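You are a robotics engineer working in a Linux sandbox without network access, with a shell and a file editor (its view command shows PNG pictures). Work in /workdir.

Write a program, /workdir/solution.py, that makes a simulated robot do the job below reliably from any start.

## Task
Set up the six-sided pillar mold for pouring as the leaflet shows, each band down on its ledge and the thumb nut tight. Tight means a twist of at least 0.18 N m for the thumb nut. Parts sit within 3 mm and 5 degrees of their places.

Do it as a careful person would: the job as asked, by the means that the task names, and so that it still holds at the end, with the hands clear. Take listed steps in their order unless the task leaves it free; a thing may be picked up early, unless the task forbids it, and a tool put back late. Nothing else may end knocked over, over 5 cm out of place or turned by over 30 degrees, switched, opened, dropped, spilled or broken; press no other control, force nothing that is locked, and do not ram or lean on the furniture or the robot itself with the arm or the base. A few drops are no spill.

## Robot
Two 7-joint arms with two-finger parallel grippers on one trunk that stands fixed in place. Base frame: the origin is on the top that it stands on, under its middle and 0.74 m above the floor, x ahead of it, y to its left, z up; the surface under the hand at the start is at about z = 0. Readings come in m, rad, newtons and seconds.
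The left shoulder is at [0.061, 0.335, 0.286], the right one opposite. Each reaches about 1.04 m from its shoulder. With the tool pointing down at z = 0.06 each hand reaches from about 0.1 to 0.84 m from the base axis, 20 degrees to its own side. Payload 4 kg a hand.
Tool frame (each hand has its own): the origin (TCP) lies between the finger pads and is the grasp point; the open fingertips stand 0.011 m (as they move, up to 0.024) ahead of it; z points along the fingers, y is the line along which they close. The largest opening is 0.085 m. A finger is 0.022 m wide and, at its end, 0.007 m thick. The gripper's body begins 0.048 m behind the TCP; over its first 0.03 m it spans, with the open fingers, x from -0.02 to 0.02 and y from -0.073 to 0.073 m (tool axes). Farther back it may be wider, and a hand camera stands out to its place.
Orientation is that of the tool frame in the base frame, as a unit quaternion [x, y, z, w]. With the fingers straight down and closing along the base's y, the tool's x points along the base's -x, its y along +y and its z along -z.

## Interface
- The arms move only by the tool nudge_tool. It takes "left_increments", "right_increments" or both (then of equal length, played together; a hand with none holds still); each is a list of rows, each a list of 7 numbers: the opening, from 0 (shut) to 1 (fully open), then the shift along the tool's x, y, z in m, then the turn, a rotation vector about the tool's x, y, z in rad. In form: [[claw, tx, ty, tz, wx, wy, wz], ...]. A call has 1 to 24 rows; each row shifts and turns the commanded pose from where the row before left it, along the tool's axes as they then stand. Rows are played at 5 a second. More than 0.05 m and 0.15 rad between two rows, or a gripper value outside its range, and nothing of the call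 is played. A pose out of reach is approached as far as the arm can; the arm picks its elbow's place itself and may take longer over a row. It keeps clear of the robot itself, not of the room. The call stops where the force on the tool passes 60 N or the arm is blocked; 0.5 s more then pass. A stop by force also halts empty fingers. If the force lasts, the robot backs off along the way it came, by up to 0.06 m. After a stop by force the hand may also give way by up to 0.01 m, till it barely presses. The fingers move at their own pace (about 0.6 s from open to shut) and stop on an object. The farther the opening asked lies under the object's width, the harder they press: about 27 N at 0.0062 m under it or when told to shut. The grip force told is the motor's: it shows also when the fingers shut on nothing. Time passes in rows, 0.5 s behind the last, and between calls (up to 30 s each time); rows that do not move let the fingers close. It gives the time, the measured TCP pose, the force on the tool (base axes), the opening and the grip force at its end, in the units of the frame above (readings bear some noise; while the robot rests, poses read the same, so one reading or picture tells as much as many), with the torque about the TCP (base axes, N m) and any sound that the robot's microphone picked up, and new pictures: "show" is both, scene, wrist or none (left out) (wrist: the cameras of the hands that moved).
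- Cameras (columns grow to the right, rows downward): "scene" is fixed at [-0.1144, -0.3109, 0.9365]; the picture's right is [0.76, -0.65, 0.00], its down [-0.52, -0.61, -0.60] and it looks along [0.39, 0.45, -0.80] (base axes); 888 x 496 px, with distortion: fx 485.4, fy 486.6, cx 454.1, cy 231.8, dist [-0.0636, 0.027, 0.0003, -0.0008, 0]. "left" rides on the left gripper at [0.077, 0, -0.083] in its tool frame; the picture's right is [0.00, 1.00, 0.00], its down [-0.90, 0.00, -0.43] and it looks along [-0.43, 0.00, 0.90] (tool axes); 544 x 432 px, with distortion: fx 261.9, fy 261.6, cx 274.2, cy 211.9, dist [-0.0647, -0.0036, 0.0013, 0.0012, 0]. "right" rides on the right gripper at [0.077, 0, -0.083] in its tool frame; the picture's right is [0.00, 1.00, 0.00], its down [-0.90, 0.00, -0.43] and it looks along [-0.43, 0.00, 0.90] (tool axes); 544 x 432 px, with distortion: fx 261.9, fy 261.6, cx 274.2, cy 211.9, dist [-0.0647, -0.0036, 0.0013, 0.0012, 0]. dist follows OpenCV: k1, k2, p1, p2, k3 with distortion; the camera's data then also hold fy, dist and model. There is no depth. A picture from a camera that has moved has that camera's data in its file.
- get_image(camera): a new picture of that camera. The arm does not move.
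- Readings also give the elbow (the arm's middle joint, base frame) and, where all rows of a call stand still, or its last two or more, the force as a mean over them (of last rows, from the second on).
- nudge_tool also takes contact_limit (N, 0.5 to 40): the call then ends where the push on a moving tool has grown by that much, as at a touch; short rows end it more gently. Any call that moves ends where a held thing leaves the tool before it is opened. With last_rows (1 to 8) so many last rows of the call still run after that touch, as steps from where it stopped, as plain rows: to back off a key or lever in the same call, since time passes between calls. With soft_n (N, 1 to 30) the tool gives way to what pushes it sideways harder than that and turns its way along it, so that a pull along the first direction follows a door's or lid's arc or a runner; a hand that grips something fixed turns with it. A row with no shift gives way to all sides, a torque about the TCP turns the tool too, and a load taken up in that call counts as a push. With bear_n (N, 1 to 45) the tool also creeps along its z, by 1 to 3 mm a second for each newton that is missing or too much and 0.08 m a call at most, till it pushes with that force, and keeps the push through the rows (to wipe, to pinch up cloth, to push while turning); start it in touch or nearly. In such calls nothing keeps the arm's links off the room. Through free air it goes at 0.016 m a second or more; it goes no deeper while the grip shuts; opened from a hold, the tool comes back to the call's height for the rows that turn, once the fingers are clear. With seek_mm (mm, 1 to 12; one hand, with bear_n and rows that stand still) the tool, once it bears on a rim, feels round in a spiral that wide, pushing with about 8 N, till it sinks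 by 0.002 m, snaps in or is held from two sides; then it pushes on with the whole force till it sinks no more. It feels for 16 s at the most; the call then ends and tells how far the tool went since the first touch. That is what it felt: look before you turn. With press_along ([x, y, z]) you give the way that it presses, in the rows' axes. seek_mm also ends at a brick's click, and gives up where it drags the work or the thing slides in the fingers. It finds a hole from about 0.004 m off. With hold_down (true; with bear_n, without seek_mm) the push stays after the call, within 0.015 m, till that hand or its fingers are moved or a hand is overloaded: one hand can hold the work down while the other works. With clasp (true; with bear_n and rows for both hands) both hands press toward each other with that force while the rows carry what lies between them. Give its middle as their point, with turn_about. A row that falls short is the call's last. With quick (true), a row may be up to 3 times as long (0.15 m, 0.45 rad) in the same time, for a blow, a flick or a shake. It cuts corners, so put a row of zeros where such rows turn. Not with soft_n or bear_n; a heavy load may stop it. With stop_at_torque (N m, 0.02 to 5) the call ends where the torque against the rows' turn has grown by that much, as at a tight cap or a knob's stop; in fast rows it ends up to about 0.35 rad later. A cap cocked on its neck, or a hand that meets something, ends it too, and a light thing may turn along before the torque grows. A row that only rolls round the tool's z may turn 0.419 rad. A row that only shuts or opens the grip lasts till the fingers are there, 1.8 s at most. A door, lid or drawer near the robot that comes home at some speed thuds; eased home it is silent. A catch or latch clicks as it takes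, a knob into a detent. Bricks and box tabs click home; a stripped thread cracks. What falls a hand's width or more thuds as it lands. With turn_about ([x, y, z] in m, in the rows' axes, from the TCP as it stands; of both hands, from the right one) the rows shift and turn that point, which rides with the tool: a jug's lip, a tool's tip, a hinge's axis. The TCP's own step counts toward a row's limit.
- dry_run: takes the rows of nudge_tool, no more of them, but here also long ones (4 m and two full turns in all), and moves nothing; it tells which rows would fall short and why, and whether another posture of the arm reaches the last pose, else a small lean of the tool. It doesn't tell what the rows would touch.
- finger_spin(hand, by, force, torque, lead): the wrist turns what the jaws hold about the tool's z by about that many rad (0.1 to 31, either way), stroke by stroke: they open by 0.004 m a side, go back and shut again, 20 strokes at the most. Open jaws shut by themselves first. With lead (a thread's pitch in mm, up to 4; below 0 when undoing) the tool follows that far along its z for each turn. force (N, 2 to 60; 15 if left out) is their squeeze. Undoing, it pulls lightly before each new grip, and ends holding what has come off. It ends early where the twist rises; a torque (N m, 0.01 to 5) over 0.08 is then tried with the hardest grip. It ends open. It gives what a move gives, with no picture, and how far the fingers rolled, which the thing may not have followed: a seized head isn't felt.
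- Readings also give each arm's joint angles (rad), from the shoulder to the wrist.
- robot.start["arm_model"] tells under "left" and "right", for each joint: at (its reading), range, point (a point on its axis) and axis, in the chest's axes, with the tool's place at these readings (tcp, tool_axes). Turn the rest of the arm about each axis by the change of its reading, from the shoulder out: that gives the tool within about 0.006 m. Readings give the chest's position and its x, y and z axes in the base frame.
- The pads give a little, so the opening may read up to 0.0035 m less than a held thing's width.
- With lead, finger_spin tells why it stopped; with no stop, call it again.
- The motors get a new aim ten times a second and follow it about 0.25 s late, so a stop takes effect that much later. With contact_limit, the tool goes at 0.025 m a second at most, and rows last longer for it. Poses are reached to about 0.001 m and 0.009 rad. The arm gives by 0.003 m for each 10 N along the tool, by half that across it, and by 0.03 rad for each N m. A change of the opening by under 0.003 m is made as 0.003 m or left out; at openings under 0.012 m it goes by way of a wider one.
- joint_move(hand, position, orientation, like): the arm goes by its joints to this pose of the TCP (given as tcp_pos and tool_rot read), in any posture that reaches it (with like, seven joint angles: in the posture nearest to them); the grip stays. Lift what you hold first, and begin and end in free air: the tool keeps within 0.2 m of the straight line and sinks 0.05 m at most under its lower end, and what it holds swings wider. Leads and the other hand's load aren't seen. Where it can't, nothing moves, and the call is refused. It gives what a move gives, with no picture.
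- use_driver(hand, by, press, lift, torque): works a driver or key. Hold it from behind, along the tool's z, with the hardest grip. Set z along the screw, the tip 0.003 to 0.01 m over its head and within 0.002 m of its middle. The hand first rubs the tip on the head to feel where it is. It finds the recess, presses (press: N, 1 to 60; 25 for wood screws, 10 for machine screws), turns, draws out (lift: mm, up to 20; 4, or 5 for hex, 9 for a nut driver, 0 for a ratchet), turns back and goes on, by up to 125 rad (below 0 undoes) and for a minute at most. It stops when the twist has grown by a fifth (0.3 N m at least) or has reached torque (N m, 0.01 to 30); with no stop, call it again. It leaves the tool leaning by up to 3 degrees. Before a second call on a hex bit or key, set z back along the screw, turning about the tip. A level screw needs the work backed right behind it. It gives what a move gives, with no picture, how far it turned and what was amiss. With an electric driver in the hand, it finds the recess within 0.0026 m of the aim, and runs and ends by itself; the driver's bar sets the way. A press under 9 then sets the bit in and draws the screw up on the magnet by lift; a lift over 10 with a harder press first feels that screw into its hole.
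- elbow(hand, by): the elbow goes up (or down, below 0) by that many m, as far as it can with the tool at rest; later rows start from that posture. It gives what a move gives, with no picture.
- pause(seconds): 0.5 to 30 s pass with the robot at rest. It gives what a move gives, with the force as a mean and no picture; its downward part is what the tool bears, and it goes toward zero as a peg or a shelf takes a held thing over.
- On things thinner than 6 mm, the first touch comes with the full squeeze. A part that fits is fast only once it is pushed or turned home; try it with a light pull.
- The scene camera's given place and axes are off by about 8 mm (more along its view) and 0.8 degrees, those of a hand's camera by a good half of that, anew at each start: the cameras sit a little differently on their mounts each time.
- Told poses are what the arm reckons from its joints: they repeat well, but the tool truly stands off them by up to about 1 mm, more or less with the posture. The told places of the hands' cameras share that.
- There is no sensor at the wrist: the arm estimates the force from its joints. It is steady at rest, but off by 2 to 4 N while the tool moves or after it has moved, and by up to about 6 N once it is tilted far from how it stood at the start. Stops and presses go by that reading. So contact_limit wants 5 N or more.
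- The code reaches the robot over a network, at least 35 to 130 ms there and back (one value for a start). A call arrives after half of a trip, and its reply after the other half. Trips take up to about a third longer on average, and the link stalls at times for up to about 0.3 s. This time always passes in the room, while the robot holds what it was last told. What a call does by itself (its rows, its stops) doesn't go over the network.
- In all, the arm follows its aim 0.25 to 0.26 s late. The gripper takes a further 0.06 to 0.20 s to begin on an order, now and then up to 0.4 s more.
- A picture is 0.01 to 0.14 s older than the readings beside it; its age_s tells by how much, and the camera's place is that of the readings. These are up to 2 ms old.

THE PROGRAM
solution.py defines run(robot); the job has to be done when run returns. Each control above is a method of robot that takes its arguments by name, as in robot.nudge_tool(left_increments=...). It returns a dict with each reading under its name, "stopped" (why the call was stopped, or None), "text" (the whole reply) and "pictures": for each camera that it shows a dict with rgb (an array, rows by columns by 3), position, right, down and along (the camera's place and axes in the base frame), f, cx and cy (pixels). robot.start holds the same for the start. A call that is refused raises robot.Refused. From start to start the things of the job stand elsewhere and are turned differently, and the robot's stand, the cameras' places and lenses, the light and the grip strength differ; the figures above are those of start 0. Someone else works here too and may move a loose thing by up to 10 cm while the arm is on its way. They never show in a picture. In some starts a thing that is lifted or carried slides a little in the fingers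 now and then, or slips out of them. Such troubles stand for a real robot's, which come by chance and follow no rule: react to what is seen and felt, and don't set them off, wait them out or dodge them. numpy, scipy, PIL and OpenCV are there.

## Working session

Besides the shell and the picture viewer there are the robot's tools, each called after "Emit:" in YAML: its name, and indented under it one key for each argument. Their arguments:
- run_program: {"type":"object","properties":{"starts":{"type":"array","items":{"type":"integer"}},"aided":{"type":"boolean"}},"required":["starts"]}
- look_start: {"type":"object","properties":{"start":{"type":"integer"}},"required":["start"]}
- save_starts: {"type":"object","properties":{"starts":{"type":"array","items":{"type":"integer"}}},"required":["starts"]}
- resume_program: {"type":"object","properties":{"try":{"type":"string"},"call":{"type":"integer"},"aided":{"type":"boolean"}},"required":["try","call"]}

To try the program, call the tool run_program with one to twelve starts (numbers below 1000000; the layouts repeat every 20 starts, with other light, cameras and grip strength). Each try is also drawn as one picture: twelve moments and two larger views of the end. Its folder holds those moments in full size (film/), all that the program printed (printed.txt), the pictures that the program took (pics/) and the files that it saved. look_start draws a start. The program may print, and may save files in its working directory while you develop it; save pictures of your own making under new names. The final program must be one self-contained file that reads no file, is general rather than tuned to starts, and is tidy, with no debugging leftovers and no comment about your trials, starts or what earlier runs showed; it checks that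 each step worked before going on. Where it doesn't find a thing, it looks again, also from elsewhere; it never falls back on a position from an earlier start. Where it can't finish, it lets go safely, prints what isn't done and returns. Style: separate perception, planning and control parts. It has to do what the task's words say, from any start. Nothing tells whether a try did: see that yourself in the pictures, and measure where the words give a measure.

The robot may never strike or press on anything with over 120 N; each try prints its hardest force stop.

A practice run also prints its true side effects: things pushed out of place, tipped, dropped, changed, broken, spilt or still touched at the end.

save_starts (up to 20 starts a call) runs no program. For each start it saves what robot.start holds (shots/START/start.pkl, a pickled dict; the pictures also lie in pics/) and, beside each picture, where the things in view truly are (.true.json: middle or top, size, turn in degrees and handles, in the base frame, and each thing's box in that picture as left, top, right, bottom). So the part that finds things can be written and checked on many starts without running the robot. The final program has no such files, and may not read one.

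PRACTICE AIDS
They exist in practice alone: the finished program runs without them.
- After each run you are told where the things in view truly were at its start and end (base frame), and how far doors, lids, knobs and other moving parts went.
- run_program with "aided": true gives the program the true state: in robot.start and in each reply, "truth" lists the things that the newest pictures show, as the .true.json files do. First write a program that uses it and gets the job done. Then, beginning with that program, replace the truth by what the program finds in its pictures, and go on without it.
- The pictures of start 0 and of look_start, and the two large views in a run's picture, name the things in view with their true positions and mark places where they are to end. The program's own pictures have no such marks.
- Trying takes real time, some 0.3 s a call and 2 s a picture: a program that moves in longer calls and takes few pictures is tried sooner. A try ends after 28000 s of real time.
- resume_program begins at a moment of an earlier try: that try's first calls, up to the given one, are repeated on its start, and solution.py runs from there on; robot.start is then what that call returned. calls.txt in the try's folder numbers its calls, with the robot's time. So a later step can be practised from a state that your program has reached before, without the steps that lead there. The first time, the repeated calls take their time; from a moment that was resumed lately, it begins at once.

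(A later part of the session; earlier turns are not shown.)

View /workdir/view/a.png

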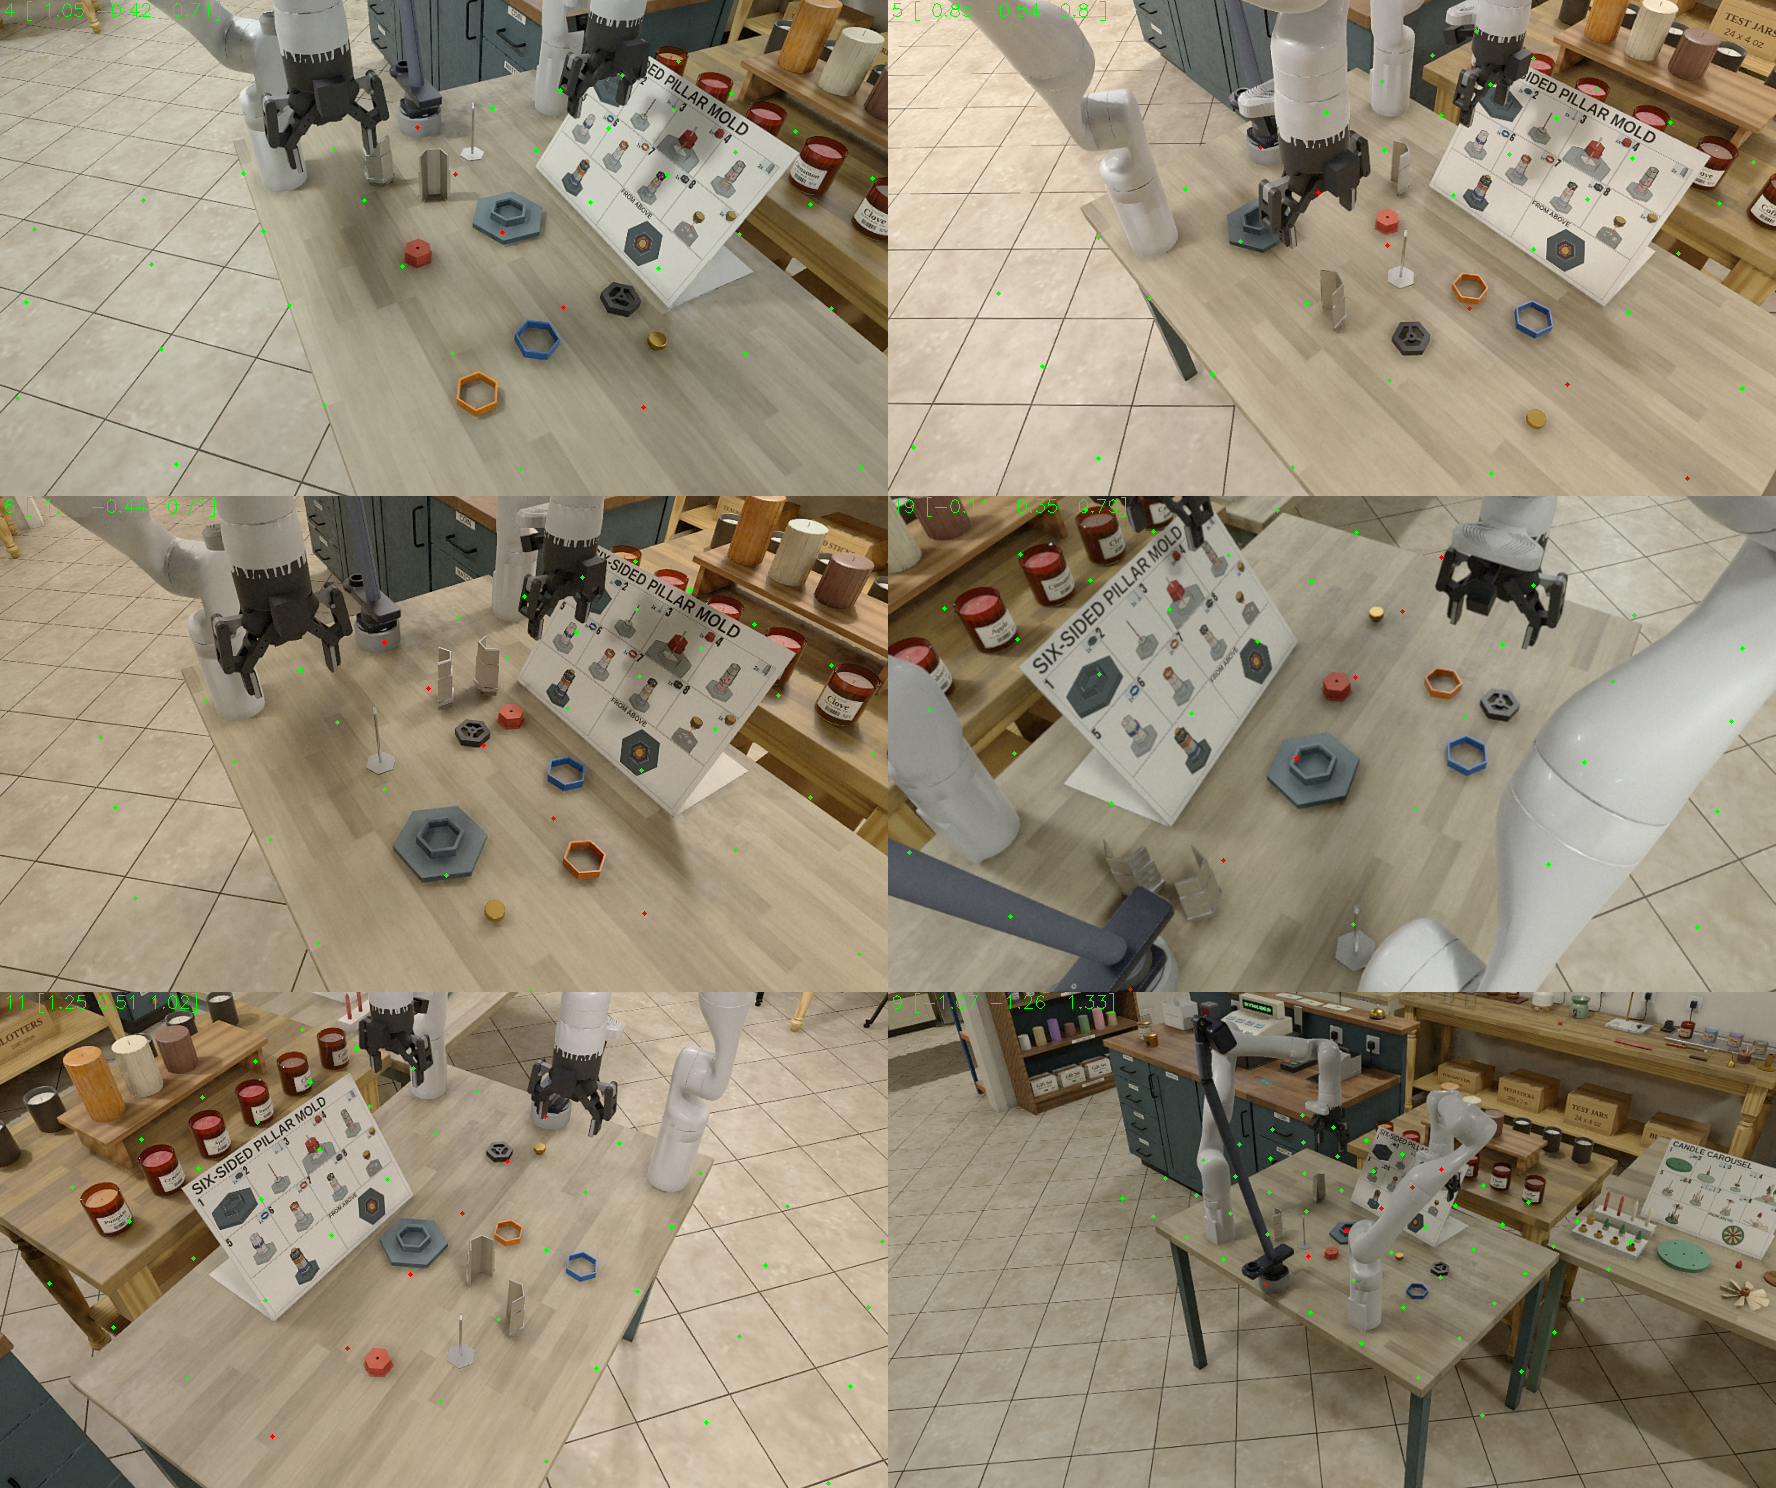

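```bash
cd /workdir && ls -la . src dev && cat src/00_head.py src/10_geom.py src/20_models.py
```

```text
.:
total 44
drwxr-xr-x  9 agent agent 4096 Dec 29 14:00 .
drwxr-xr-x 22 root  root  4096 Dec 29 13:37 ..
drwxr-xr-x  2 agent agent 4096 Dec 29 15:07 dev
drwxr-xr-x  2 agent agent 4096 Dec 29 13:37 pics
drwxr-xr-x 16 agent agent 4096 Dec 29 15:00 runs
drwxr-xr-x 22 agent agent 4096 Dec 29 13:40 shots
-rw-r--r--  1 agent agent 3539 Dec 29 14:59 solution.py
drwxr-xr-x  2 agent agent 4096 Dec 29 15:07 src
drwxr-xr-x  3 agent agent 4096 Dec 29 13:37 start0
-rw-r--r--  1 agent agent  852 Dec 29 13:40 tab.py
drwxr-xr-x  2 agent agent 4096 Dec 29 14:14 view

dev:
total 92
drwxr-xr-x 2 agent agent 4096 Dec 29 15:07 .
drwxr-xr-x 9 agent agent 4096 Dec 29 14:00 ..
-rw-r--r-- 1 agent agent  684 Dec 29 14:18 an2.py
-rw-r--r-- 1 agent agent 1314 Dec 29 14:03 cal1.py
-rw-r--r-- 1 agent agent  853 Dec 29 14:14 crops.py
-rw-r--r-- 1 agent agent 1355 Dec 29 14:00 dims1.py
-rw-r--r-- 1 agent agent 2066 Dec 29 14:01 dims2.py
-rw-r--r-- 1 agent agent 4242 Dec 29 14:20 exp1.py
-rw-r--r-- 1 agent agent 2092 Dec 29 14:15 exp2.py
-rw-r--r-- 1 agent agent 1008 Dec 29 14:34 exp3.py
-rw-r--r-- 1 agent agent 3644 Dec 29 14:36 exp4.py
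-rw-r--r-- 1 agent agent 3852 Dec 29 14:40 exp5.py
-rw-r--r-- 1 agent agent  720 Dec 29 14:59 exp6.py
-rw-r--r-- 1 agent agent 1601 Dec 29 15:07 handchk.py
-rw-r--r-- 1 agent agent 2819 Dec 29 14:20 lib0.py
-rw-r--r-- 1 agent agent  350 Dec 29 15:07 load.py
-rw-r--r-- 1 agent agent  777 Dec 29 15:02 mast.py
-rw-r--r-- 1 agent agent 1428 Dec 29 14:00 shapes0.py
-rw-r--r-- 1 agent agent  637 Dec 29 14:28 sheet.py
-rw-r--r-- 1 agent agent  914 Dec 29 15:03 sur.py
-rw-r--r-- 1 agent agent 5588 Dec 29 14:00 vis0.py

src:
total 28
drwxr-xr-x 2 agent agent 4096 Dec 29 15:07 .
drwxr-xr-x 9 agent agent 4096 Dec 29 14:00 ..
-rw-r--r-- 1 agent agent  519 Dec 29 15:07 00_head.py
-rw-r--r-- 1 agent agent 6221 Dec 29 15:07 10_geom.py
-rw-r--r-- 1 agent agent 6304 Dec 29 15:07 20_models.py
"""Assembles the six-sided pillar mold as its leaflet shows.

Order: wick pin into the foot, seal over the pin, both halves, wide band, narrow band,
centering cap, thumb nut. Sections: geometry, models, perception, planning, control.
Lengths are in metres, poses are 4x4 matrices in the base frame unless named otherwise.
"""
import itertools
from dataclasses import dataclass, field
from functools import lru_cache

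import cv2
import numpy as np
from scipy import ndimage
from scipy.spatial.transform import Rotation

# ======================================================================================
# Geometry
# ======================================================================================

UP = np.array([0.0, 0.0, 1.0])
SIXTH = np.pi / 3
MM = 0.001
DEG = np.pi / 180
FINGERS_DOWN = np.diag([1.0, -1.0, -1.0, 1.0])


def unit(v):
    v = np.asarray(v, float)
    return v / np.maximum(np.linalg.norm(v, axis=-1, keepdims=True), 1e-12)


def wrap(angle, period=2 * np.pi):
    return (angle + period / 2) % period - period / 2


def pose(position=(0, 0, 0), rotvec=(0, 0, 0)):
    T = np.eye(4)
    T[:3, :3] = cv2.Rodrigues(np.asarray(rotvec, float))[0]
    T[:3, 3] = position
    return T


def shift(x=0.0, y=0.0, z=0.0):
    return pose((x, y, z))


def turn(yaw):
    return pose(rotvec=(0, 0, yaw))


def tool_pose(position, yaw, tilt=0.0, roll=0.0):
    """Yaw is the camera's side of the hand; tilt leans the hand to that side."""
    return pose(position) @ turn(yaw) @ pose(rotvec=(roll, 0, 0)) @ pose(rotvec=(0, tilt, 0)) @ FINGERS_DOWN


def tool_angles(T):
    """The (yaw, tilt, roll) of tool_pose."""
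    yaw, roll, tilt = Rotation.from_matrix((T @ FINGERS_DOWN)[:3, :3]).as_euler("ZXY")
    return np.array([yaw, tilt, roll])


def inverse(T):
    inv = np.eye(4)
    inv[:3, :3] = T[:3, :3].T
    inv[:3, 3] = -T[:3, :3].T @ T[:3, 3]
    return inv


def apply(T, points):
    return np.asarray(points) @ T[:3, :3].T + T[:3, 3]


def rotvec_of(R):
    return Rotation.from_matrix(R[:3, :3]).as_rotvec()


def yaw_of(T):
    return np.arctan2(T[1, 0] - T[0, 1], T[0, 0] + T[1, 1])


def lean_of(T):
    return np.arccos(np.clip(T[2, 2], -1, 1))


def gap(A, B):
    """Distance and angle between two poses."""
    return np.linalg.norm(A[:3, 3] - B[:3, 3]), np.linalg.norm(rotvec_of(A[:3, :3].T @ B[:3, :3]))


def blend(A, B, t):
    T = A @ pose(rotvec=t * rotvec_of(A[:3, :3].T @ B[:3, :3]))
    T[:3, 3] = (1 - t) * A[:3, 3] + t * B[:3, 3]
    return T


class Solid:
    """A faceted shape: triangles that hide things, and edges that show in pictures.

    An edge is a row of (start, end, normal of one face, normal of the other). Sharp edges
    show whenever one of their faces does; smooth ones only as outline.
    """

    def __init__(self, triangles=(), edges=(), smooth=()):
        self.triangles = np.reshape(triangles, (-1, 3, 3))
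        self.edges = np.reshape(edges, (-1, 4, 3))
        self.smooth = np.asarray(smooth, bool)

    def __add__(self, other):
        return Solid(np.concatenate([self.triangles, other.triangles]),
                     np.concatenate([self.edges, other.edges]),
                     np.concatenate([self.smooth, other.smooth]))

    def moved(self, T):
        edges = np.concatenate([apply(T, self.edges[:, :2]), self.edges[:, 2:] @ T[:3, :3].T], 1)
        return Solid(apply(T, self.triangles), edges, self.smooth)

    def plain(self):
        """The same shape as a mere occluder."""
        return Solid(self.triangles)


def loft(profile_mm, sides=6, count=None):
    """Sweeps a closed (apothem, height) profile round z, clockwise seen with the axis at left."""
    profile = np.array(profile_mm, float) * MM
    count = count or sides
    angles = 2 * np.pi / sides * np.arange(count + 1)
    stretch = 1 / np.cos(np.pi / sides) if sides <= 8 else 1.0
    ring = [np.stack([r * stretch * np.cos(angles), r * stretch * np.sin(angles), np.full(count + 1, z)], 1)
            for r, z in profile]

    def normal(i, k):
        dr, dz = profile[(i + 1) % len(profile)] - profile[i % len(profile)]
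        a = 2 * np.pi / sides * (k + 0.5)
        return unit([-dz * np.cos(a), -dz * np.sin(a), dr])

    triangles, edges, smooth = [], [], []
    for i, (r, z) in enumerate(profile):
        j = (i + 1) % len(profile)
        if r == 0 and profile[j, 0] == 0:
            continue
        for k in range(count):
            if r > 0:
                triangles.append([ring[i][k], ring[j][k], ring[i][k + 1]])
                edges.append([ring[i][k], ring[i][k + 1], normal(i - 1, k), normal(i, k)])
                smooth.append(False)
            if profile[j, 0] > 0:
                triangles.append([ring[j][k], ring[j][k + 1], ring[i][k + 1]])
        for k in range(count + (count < sides)):
            faces = [normal(i, k - 1), normal(i, k)]
            if count < sides and k in (0, count):
                faces[k > 0] = np.array([0.0, -1.0, 0.0])
            elif z == profile[j, 1]:
                continue
            edges.append([ring[i][k], ring[j][k], *faces])
            smooth.append(sides > 8)
    return Solid(triangles, edges, smooth)


def slab(low, high):
    """A box between two corners."""
    low, high = np.array(low, float), np.array(high, float)
    cube = loft([(0, 500), (500, 500), (500, -500), (0, -500)], 4).moved(turn(np.pi / 4))
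    cube.triangles = cube.triangles * (high - low) + (high + low) / 2
    cube.edges[:, :2] = cube.edges[:, :2] * (high - low) + (high + low) / 2
    return cube


@dataclass
class Block:
    """An obstacle: a rectangle grown by a radius, between two heights along its own z."""

    T: np.ndarray
    half_x: float
    half_y: float
    radius: float
    low: float
    high: float

    def moved(self, T):
        return Block(T @ self.T, self.half_x, self.half_y, self.radius, self.low, self.high)

    def distance(self, points):
        local = (points - self.T[:3, 3]) @ self.T[:3, :3]
        x, y = np.abs(local[..., 0]) - self.half_x, np.abs(local[..., 1]) - self.half_y
        side = np.hypot(np.maximum(x, 0), np.maximum(y, 0)) + np.minimum(np.maximum(x, y), 0) - self.radius
        end = np.maximum(self.low - local[..., 2], local[..., 2] - self.high)
        return np.hypot(np.maximum(side, 0), np.maximum(end, 0)) + np.minimum(np.maximum(side, end), 0)


def post(radius, high, low=0.0, x=0.0, y=0.0):
    return Block(shift(x, y), 0.0, 0.0, radius, low, high)


def rod(start, end, radius):
    """A block round the line between two points."""
    line = np.asarray(end) - start
    length = np.linalg.norm(line)
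    aim = unit(np.cross(UP, line)) * np.arccos(line[2] / length)
    return Block(pose(start, aim), 0.0, 0.0, radius, -radius, length + radius)


# ======================================================================================
# Models of the parts and of the robot
# ======================================================================================


@dataclass(eq=False)
class Kind:
    """A kind of thing. Its frame lies under its axis; a corner of its hexagon points along x."""

    name: str
    solid: Solid
    blocks: list
    period: float = SIXTH       # the turn about z that leaves it looking the same
    tint: tuple = None          # colour beside the table's: log of red/green, blue/green, brightness
    seat: float = 0.0           # height of its underside in the finished mold
    entry: float = 0.0          # height of its underside where it first meets the mold
    width: float = 0.0          # between the pads
    holds: list = field(default_factory=list)   # (point, direction of closing)


def around(height, count):
    angles = SIXTH / 2 + np.pi / count * np.arange(count)
    return [(np.array([0, 0, height]), np.array([np.cos(a), np.sin(a), 0])) for a in angles]


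def band(outer):
    inner = outer - 2.5
    return loft([(inner, 16), (outer, 16), (outer, 0), (inner + 1.5, 0), (inner, 2.5)])


def spokes():
    spoke = slab((0.008, -0.003, 0.011), (0.019, 0.003, 0.015))
    return sum((spoke.moved(turn(SIXTH / 2 + 2 * SIXTH * k)) for k in range(3)), Solid())


LEAFLET_SLOPE = pose((0, -0.0965, 0.0), (np.arctan2(0.265, 0.193), 0, 0))

LEAFLET = Kind(
    "leaflet", slab((-0.21, 0, -0.001), (0.21, 0.327, 0.001)).moved(LEAFLET_SLOPE),
    [Block(LEAFLET_SLOPE @ shift(0, 0.164), 0.21, 0.166, 0.0, -0.06, 0.003),
     Block(shift(0, 0.03), 0.21, 0.07, 0.0, 0.0, 0.05),
     Block(shift(0, 0.63), 2.0, 0.5, 0.0, 0.0, 0.14),
     Block(shift(0, 0.75), 2.0, 0.5, 0.0, 0.0, 0.36)],
    period=2 * np.pi)
FOOT = Kind(
    "foot", loft([(0, 14), (24.4, 14), (24.4, 26), (26.3, 30), (31.2, 30), (31.2, 13), (62, 13), (62, 0), (0, 0)]),
    [post(0.072, 0.014), post(0.036, 0.030)])
PIN = Kind(
    "wick pin",
    loft([(0, 3), (23.7, 3), (23.7, 0), (0, 0)]) + loft([(0, 128), (1.5, 128), (2.5, 126), (2.5, 3), (0, 3)], 24),
    [post(0.0274, 0.003), post(0.003, 0.128)],
    seat=0.014, entry=0.030, width=0.005, holds=around(0.088, 6))
SEAL = Kind(
    "seal", loft([(0, 24), (20.6, 24), (20.6, 3), (23.7, 3), (23.7, 0), (0, 0)]),
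    [post(0.0274, 0.003), post(0.0238, 0.024)],
    seat=0.017, entry=0.142, width=0.0412, holds=around(0.0095, 3))
HALF = Kind(
    "mold half",
    loft([(20.9, 110), (22.5, 110), (23.9, 107), (23.9, 76), (25.9, 76), (25.9, 22), (28.5, 22), (28.5, 14),
          (23.9, 14), (23.9, 0), (20.9, 0)], 6, 3),
    [Block(turn(k * SIXTH) @ shift(0, 0.0247), 0.015, 0.0038, 0.0, 0.0, 0.110) for k in (-1, 0, 1)],
    period=2 * np.pi, seat=0.020, entry=0.041, width=0.003,
    holds=[(np.array([0, 0.0224, 0.101]), np.array([0.0, 1.0, 0.0]))])
WIDE_BAND = Kind(
    "wide band", band(29.5), [post(0.034, 0.016)],
    seat=0.042, entry=0.130, width=0.059, holds=around(0.0095, 3))
NARROW_BAND = Kind(
    "narrow band", band(27.6), [post(0.032, 0.016)],
    seat=0.096, entry=0.130, width=0.0552, holds=around(0.0095, 3))
CAP = Kind(
    "centering cap",
    loft([(18.8, 15), (28, 15), (28, 0), (24.5, 0), (24.5, 11), (18.8, 11)])
    + loft([(2.8, 15), (8.5, 15), (8.5, 1), (2.8, 1)], 24),
    [post(0.0324, 0.015)],
    seat=0.1195, entry=0.142, width=0.056, holds=around(0.009, 3))
NUT = Kind(
    "thumb nut", loft([(0, 20), (13, 20), (14, 19), (14, 8.5), (8.2, 8.5), (8.2, 0), (0, 0)], 24),
    [post(0.014, 0.020)],
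    period=0.0, seat=0.135, entry=0.142, width=0.028, holds=around(0.0125, 6))

ORDER = [PIN, SEAL, HALF, HALF, WIDE_BAND, NARROW_BAND, CAP, NUT]


@dataclass(eq=False)
class Thing:
    kind: Kind
    T: np.ndarray

    @property
    def blocks(self):
        return [block.moved(self.T) for block in self.kind.blocks]


OPEN = 0.085
PAD_HALF_WIDTH = 0.011
CAMERA_MOUNT = pose((0.077, 0, -0.083), (0, -np.arctan2(0.43, 0.9028), 0)) @ turn(np.pi / 2)
MAST = [post(0.050, 0.10), Block(shift(-0.03), 0.102, 0.027, 0.0, 0.085, 0.13),
        Block(shift(-0.08), 0.08, 0.0, 0.022, 0.1, 1.0)]


def fingertip(opening):
    """How far the fingertips stand ahead of the TCP; they swing forward as they close."""
    return np.sqrt(0.0571 ** 2 - (opening / 2 - 0.0049) ** 2) - 0.032


def hand_solid(opening):
    """What of the hand may hide things from its own camera, in the tool frame."""
    y, tip = opening / 2, fingertip(opening)
    link = np.arctan2(y + 0.0077 - 0.0132, tip - 0.0445 + 0.0775)
    finger = (slab((-0.012, y - 0.0005, tip - 0.040), (0.012, y + 0.009, tip + 0.001))
              + slab((-0.014, y + 0.004, tip - 0.040), (0.014, y + 0.016, tip - 0.010))
              + slab((-0.015, y + 0.004, tip - 0.060), (0.015, y + 0.034, tip - 0.036))
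              + slab((-0.021, -0.009, 0), (0.021, 0.009, 0.066)).moved(pose((0, 0.0132, -0.0775), (-link, 0, 0)))
              + slab((-0.015, y + 0.02, -0.10), (0.015, 0.078, tip - 0.045)))
    return (finger + finger.moved(turn(np.pi)) + slab((-0.028, -0.04, -0.10), (0.028, 0.04, -0.046))).plain()


@lru_cache(64)
def hand_balls(opening):
    """Balls (x, y, z, radius) that fill the pads, and those that fill the rest of the hand."""
    y, tip = opening / 2, fingertip(opening)
    pad = [(x, y + 0.004, tip - back, 0.004) for x in (-0.0075, 0, 0.0075) for back in (0.0035, 0.010, 0.018)]
    links = [(x, y + 0.007, tip - back, 0.007) for x in (-0.006, 0.006) for back in (0.020, 0.032)]
    elbow = np.array([y + 0.023, tip - 0.050])
    for t in (0, 0.33, 0.67, 1):
        links.append((0, *((1 - t) * elbow + t * np.array([0.058, -0.080])), 0.013))
        knuckle = (1 - t) * np.array([y + 0.0077, tip - 0.0445]) + t * np.array([0.0132, -0.0775])
        links += [(x, *knuckle, 0.007) for x in (-0.013, 0.013)]
    body = [(x, y, -0.057, 0.009) for x in (-0.011, 0, 0.011) for y in (-0.012, 0, 0.012)]
    body += [(0, 0, -0.092, 0.037), (0, 0, -0.12, 0.042), (0.082, 0, -0.095, 0.030), (0.052, 0, -0.11, 0.022)]
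    body += [(-0.058, y, -0.17, 0.024) for y in (-0.026, 0, 0.026)]
    body += [(0, 0, -back, 0.049) for back in (0.16, 0.2, 0.24, 0.28)]
    mirror = np.array([1, -1, 1, 1])
    return np.concatenate([pad, pad * mirror]), np.concatenate([links, links * mirror, body])
```

```bash
cd /workdir && cat dev/load.py dev/handchk.py dev/vis0.py dev/lib0.py
```

```text
import glob,pickle,sys,time
for _f in sorted(glob.glob('/workdir/src/*.py')): exec(compile(open(_f).read(),_f,'exec'))
np.set_printoptions(precision=3,suppress=True,linewidth=200)
def sheet(ims,n,path):
    ims=list(ims)
    while len(ims)%n: ims.append(ims[0]*0)
    cv2.imwrite(path,np.vstack([np.hstack(ims[i:i+n]) for i in range(0,len(ims),n)]))
exec(open('dev/vis0.py').read()); exec(open('dev/load.py').read())
print(CAMERA_MOUNT-MOUNT)
S=pickle.load(open('runs/012_start2/shots.pkl','rb')); S2=pickle.load(open('runs/013_start2/shots.pkl','rb')); S3=pickle.load(open('runs/005_start13/shots.pkl','rb'))
def T_(s,h): T=np.eye(4); T[:3,3],T[:3,:3]=s['tcps'][h]; return T
ims=[]
for s,h in [([s for s in S if s['tag']=='z 0.050'][0],'left'),([s for s in S if s['tag']=='wide down'][0],'left'),(S3[31],'right'),(S3[41],'right'),(S3[10],'right'),(S3[33],'right')]:
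    v=View(s); im=cv2.resize((255*(v.img[:,:,::-1]/255.)**0.5).astype(np.uint8),None,fx=2,fy=2,interpolation=cv2.INTER_CUBIC)
    B=np.concatenate(hand_balls(s['open'][h])); X=apply(inverse(v.told)@T_(s,h),B[:,:3]); u=v.project(X)*2
    for p,r in zip(u,B[:,3]/X[:,2]*524): cv2.circle(im,tuple(p.astype(int)),int(r),(0,255,0),1)
    ims.append(im[:600,244:844])
for s in (S3[0],S3[9],S3[30]):
    v=View(s); im=(255*(v.img[:,:,::-1]/255.)**0.5).astype(np.uint8); yy,xx=np.mgrid[0:432,0:544]
    ray=cv2.undistortPoints(np.stack([xx,yy],-1).reshape(-1,1,2).astype(float),np.array([[v.K[0],0,v.K[2]],[0,v.K[1],v.K[3]],[0,0,1]]),v.K[4:]).reshape(-1,2)
    X=np.c_[ray,np.ones(len(ray))]; tr=hand_solid(s['open']['right']).moved(inverse(CAMERA_MOUNT)).triangles
    m=np.concatenate([hidden(X[i:i+20000],tr) for i in range(0,len(X),20000)]).reshape(432,544).astype(np.uint8)
    im=im.copy(); im[cv2.morphologyEx(m,cv2.MORPH_GRADIENT,np.ones((2,2)))>0]=(0,255,0); ims.append(cv2.resize(im,(600,476))); ims[-1]=np.vstack([ims[-1],np.zeros((124,600,3),np.uint8)])
sheet(ims,3,'view/a.png')
import sys; sys.path.insert(0,'/workdir/dev')
exec(open('/workdir/src/00_head.py').read()); exec(open('/workdir/src/10_geom.py').read())
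import pickle
np.set_printoptions(precision=3,suppress=True,linewidth=200)
MOUNT=np.eye(4); a=np.arctan2(0.43,0.9028)
MOUNT[:3,:3]=np.array([[0,1,0],[-np.cos(a),0,-np.sin(a)],[-np.sin(a),0,np.cos(a)]]).T; MOUNT[:3,3]=[0.077,0,-0.083]
class View:
    def __init__(s,p):
        s.raw=p
        s.img=p['rgb'].astype(np.float32)
        s.told=np.eye(4); s.told[:3,:3]=Rotation.from_matrix(np.array([p['right'],p['down'],p['along']]).T).as_matrix(); s.told[:3,3]=p['position']
        s.K=np.array([p['f'],p['fy'],p['cx'],p['cy'],*p['dist'][:4]])
    def project(s,X,K=None):
        fx,fy,cx,cy,k1,k2,p1,p2=s.K if K is None else K
        z=np.maximum(X[...,2],1e-3); x=X[...,0]/z; y=X[...,1]/z; r2=np.minimum(x*x+y*y,3.0); k=1+k1*r2+k2*r2*r2
        return np.stack([fx*(x*k+2*p1*x*y+p2*(r2+2*x*x))+cx,fy*(y*k+p1*(r2+2*y*y)+2*p2*x*y)+cy],-1)
def hidden(X,tris):
    if len(tris)==0 or len(X)==0: return np.zeros(len(X),bool)
    a,b,c=tris[:,0],tris[:,1],tris[:,2]
    n=np.cross(b-a,c-a); d=(n*a).sum(1); f=d<0
    a,b,c,n,d=a[f],b[f],c[f],n[f],d[f]
    ins=(X@np.cross(a,b).T<=0)&(X@np.cross(b,c).T<=0)&(X@np.cross(c,a).T<=0)
    with np.errstate(all='ignore'): t=d/(X@n.T)
    return (ins&(t>0)&(t<1-0.0004/np.linalg.norm(X,axis=1)[:,None])).any(1)
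def samples(solid,T,view,occ=None,spacing=4):
    S=solid.moved(T); e=S.edges
    f1=(e[:,2]*e[:,0]).sum(1)<0; f2=(e[:,3]*e[:,0]).sum(1)<0
    ok=np.where(S.smooth,f1^f2,f1|f2)&(e[:,0,2]>0.02)&(e[:,1,2]>0.02)
    L=np.linalg.norm(view.project(e[:,0])-view.project(e[:,1]),axis=1)
    n=np.where(ok&(L>0.7),np.clip(np.round(L/spacing),1,40),0).astype(int)
    idx=np.repeat(np.arange(len(e)),n); t=np.concatenate([(np.arange(k)+0.5)/k for k in n if k]+[[]])
    X=e[idx,0]+t[:,None]*(e[idx,1]-e[idx,0])
    tris=S.triangles if occ is None else np.concatenate([S.triangles,occ])
    u=view.project(X); h,w=view.img.shape[:2]
    k=~hidden(X,tris)&(u[:,0]>4)&(u[:,0]<w-5)&(u[:,1]>4)&(u[:,1]<h-5)
    return idx[k],t[k]
def pts(solid,idx,t):
    e=solid.edges; return e[idx,0]+t[:,None]*(e[idx,1]-e[idx,0])
def match(view,X,D,radius,K=None):
    u=view.project(X,K); tg=unit(view.project(X+D*1e-4,K)-u); n=np.stack([-tg[:,1],tg[:,0]],1)
    s=np.arange(-radius-1,radius+1.01,0.5)
    P=0
    for o in (-1.5,-0.5,0.5,1.5):
        m=(u[:,None]+s[None,:,None]*n[:,None]+o*tg[:,None]).astype(np.float32)
        P=P+cv2.remap(view.img,m[...,0],m[...,1],cv2.INTER_CUBIC,borderMode=cv2.BORDER_REPLICATE)/4
    g=np.linalg.norm(P[:,2:]-P[:,:-2],axis=2); s=s[1:-1]
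    pk=(g[:,1:-1]>=g[:,2:])&(g[:,1:-1]>g[:,:-2])
    sc=pk*np.sqrt(g[:,1:-1])*np.exp(-0.5*(s[1:-1]/(0.6*radius))**2)
    j=sc.argmax(1)+1; r=np.arange(len(X))
    a,b,c=g[r,j-1],g[r,j],g[r,j+1]
    off=s[j]+0.5*0.5*(a-c)/np.minimum(a-2*b+c,-1e-6)
    w=np.where(sc.max(1)>0,b*b/(b*b+10.**2),0)
    return u+np.clip(off,-radius,radius)[:,None]*n,n,w
def draw(view,solid,T,scale=3,gam=0.7,im=None,col=(0,255,0),occ=None):
    if im is None: im=cv2.resize((255*(view.img[:,:,::-1]/255.)**gam).astype(np.uint8),None,fx=scale,fy=scale,interpolation=cv2.INTER_CUBIC)
    idx,t=samples(solid,T,view,occ,3); u=view.project(apply(T,pts(solid,idx,t)))
    for p in u: cv2.circle(im,tuple(int(v) for v in ((p+0.5)*scale-0.5)*16),10,col,-1,cv2.LINE_AA,4)
    return im,u
def crop(im,u,scale,size=600):
    c=((u.min(0)+u.max(0))/2*scale).astype(int); h=max(int((u.max(0)-u.min(0)).max()*scale/2+20),80)
    o=cv2.getRectSubPix(im,(2*h,2*h),(float(c[0]),float(c[1]))); return cv2.resize(o,(size,size),interpolation=cv2.INTER_AREA if 2*h>size else cv2.INTER_CUBIC)
def sheet(ims,n,path):
    ims=list(ims)
    while len(ims)%n: ims.append(ims[0]*0)
    cv2.imwrite(path,np.vstack([np.hstack(ims[i:i+n]) for i in range(0,len(ims),n)]))
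def fit(P,sig,obs,radii=(6,4,3,2,2,1.5,1.5),verbose=True):
    """P: dict name->array, obs: list of (view, fn(P)->(solid,T), names)"""
    P0={k:np.array(v,float) for k,v in P.items()}; P={k:v.copy() for k,v in P0.items()}
    keys=list(P); ofs=dict(zip(keys,np.cumsum([0]+[len(P[k]) for k in keys]))); N=sum(len(v) for v in P.values())
    S=np.concatenate([np.broadcast_to(sig[k],len(P[k])) for k in keys])
    for rad in radii:
        H=np.diag(1/S**2); g=-np.concatenate([P[k]-P0[k] for k in keys])/S**2; rs=[]
        for view,fn,names in obs:
            solid,T=fn(P); idx,t=samples(solid,T,view)
            if len(idx)<5: rs.append(0); continue
            X=apply(T,pts(solid,idx,t)); D=unit(solid.edges[idx,1]-solid.edges[idx,0])@T[:3,:3].T
            K=view.K+P['K'] if 'K' in P else view.K
            q,n,w=match(view,X,D,rad,K); r=((q-view.project(X,K))*n).sum(1)
            J=np.zeros((len(X),N))
            for k in names:
                for i in range(len(P[k])):
                    e=min(S[ofs[k]+i],1)*1e-2
                    if S[ofs[k]+i]<2e-7: continue
                    Q=dict(P); Q[k]=P[k].copy(); Q[k][i]+=e; s2,T2=fn(Q)
                    J[:,ofs[k]+i]=((view.project(apply(T2,pts(s2,idx,t)),view.K+Q['K'] if 'K' in Q else K)-view.project(X,K))*n).sum(1)/e
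            w=w/(1+(r/(0.3*rad))**2)**2/0.5**2
            H+=J.T@(J*w[:,None]); g+=J.T@(w*r); rs.append(np.sqrt((w*r*r).sum()/w.sum()))
        d=np.linalg.solve(H,g)
        for k in keys: P[k]+=d[ofs[k]:ofs[k]+len(P[k])]
    sd=np.sqrt(np.diag(np.linalg.inv(H)))
    if verbose: print('rms',np.array(rs))
    return P,{k:sd[ofs[k]:ofs[k]+len(P[k])] for k in keys}
def tw(v): return pose(np.array(v[:3])*MM,np.array(v[3:])*DEG)
import numpy as np, pickle
from scipy.spatial.transform import Rotation as Rot
def Rz(a): return Rot.from_euler('z',a).as_matrix()
DOWN=np.array([[-1.,0,0],[0,1,0],[0,0,-1]])
CAM_P=np.array([0.077,0,-0.083])
a=np.arctan2(0.4305,0.9026)
CAM_R=np.array([[0,1,0],[-np.cos(a),0,-np.sin(a)],[-np.sin(a),0,np.cos(a)]]).T
class Bot:
    def __init__(s,robot):
        s.r=robot; s.last=robot.start; s.grip={'left':1.,'right':1.}; s.shots=[]
        s.cmd={h:s.pose(h) for h in s.grip}
    def pose(s,h): return np.array(s.last[h+'_tcp_pos']),Rot.from_quat(s.last[h+'_tool_rot']).as_matrix()
    def go(s,h,p=None,R=None,grip=None,step=0.04,astep=0.14,hold=0,**kw):
        p0,R0=s.cmd[h]
        p=p0 if p is None else np.array(p,float); R=R0 if R is None else R
        if grip is not None: s.grip[h]=grip
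        rv=Rot.from_matrix(R0.T@R).as_rotvec()
        if abs(rv[2])>0.9*np.linalg.norm(rv) and R[2,2]<-0.99 and R0[2,2]<-0.99:
            sg=1 if h=='left' else -1; az=lambda p:np.arctan2(p[1]-sg*0.33,p[0]-0.06)
            q7=s.last[h+'_joint angles'][6]*sg+rv[2]+(az(p)-az(p0))
            if abs(q7)>np.pi: rv=rv*(1-np.sign(q7)*np.sign(rv[2])*2*np.pi/np.linalg.norm(rv)) if np.linalg.norm(rv)>1e-3 else rv
        n=max(1,int(np.ceil(np.linalg.norm(p-p0)/step)),int(np.ceil(np.linalg.norm(rv)/astep)))
        rows=[]
        for i in range(n):
            Ri=R0@Rot.from_rotvec(rv*i/n).as_matrix()
            rows.append([s.grip[h],*(Ri.T@(p-p0)/n),*(rv/n)])
        rows+=[[s.grip[h],0,0,0,0,0,0]]*hold
        rows=[[float(x) for x in r] for r in rows]
        while rows:
            s.last=s.r.nudge_tool(**{h+'_increments':rows[:24]},**kw); rows=rows[24:]
            if s.last['stopped']: print('STOP',s.last['stopped']); break
        p1,R1=s.pose(h)
        s.cmd[h]=(p,R) if (not s.last['stopped'] and np.linalg.norm(p1-p)<0.008) else (p1,R1)
        print(h,'t',s.last['time_s'],'err',np.round((p1-p)*1000,1),np.round(np.degrees(Rot.from_matrix(R1@R.T).as_rotvec()),2),'F',s.last[h+'_force'],'op',s.last[h+'_opening'],s.last[h+'_finger_force'])
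        return s.last
    def shot(s,h,tag=''):
        r=s.r.get_image(camera=h)
        d=dict(r['pictures'][h]); d['tag']=tag; d['hand']=h; d['truth']=r.get('truth')
        d['tcps']={k:s.pose(k) for k in s.grip}; d['open']={k:s.last[k+'_opening'] for k in s.grip}
        s.shots.append(d); return r
    def save(s): pickle.dump(s.shots,open('shots.pkl','wb'))
def truth(r,name):
    t=r['truth']
    if isinstance(t,dict): t=t['things']
    return [x for x in t if x['name']==name]
def cam_to_tool(c,along,down_hint):
    along=np.array(along,float); along/=np.linalg.norm(along)
    d=np.array(down_hint,float); d-=along*(d@along); d/=np.linalg.norm(d)
    Rc=np.array([np.cross(d,along),d,along]).T
    R=Rc@CAM_R.T
    return np.array(c)-R@CAM_P,R
```

```bash
cd /workdir && sed -i 's/for p,r in zip(u,B\[:,3\]\/X\[:,2\]\*524): cv2/for p,r in zip(u,B[:,3]\/X[:,2]*524):\n        if 0<r<200: cv2/' dev/handchk.py && python dev/handchk.py && echo OK
```

```text
[[0. 0. 0. 0.]
 [0. 0. 0. 0.]
 [0. 0. 0. 0.]
 [0. 0. 0. 0.]]
OK
```

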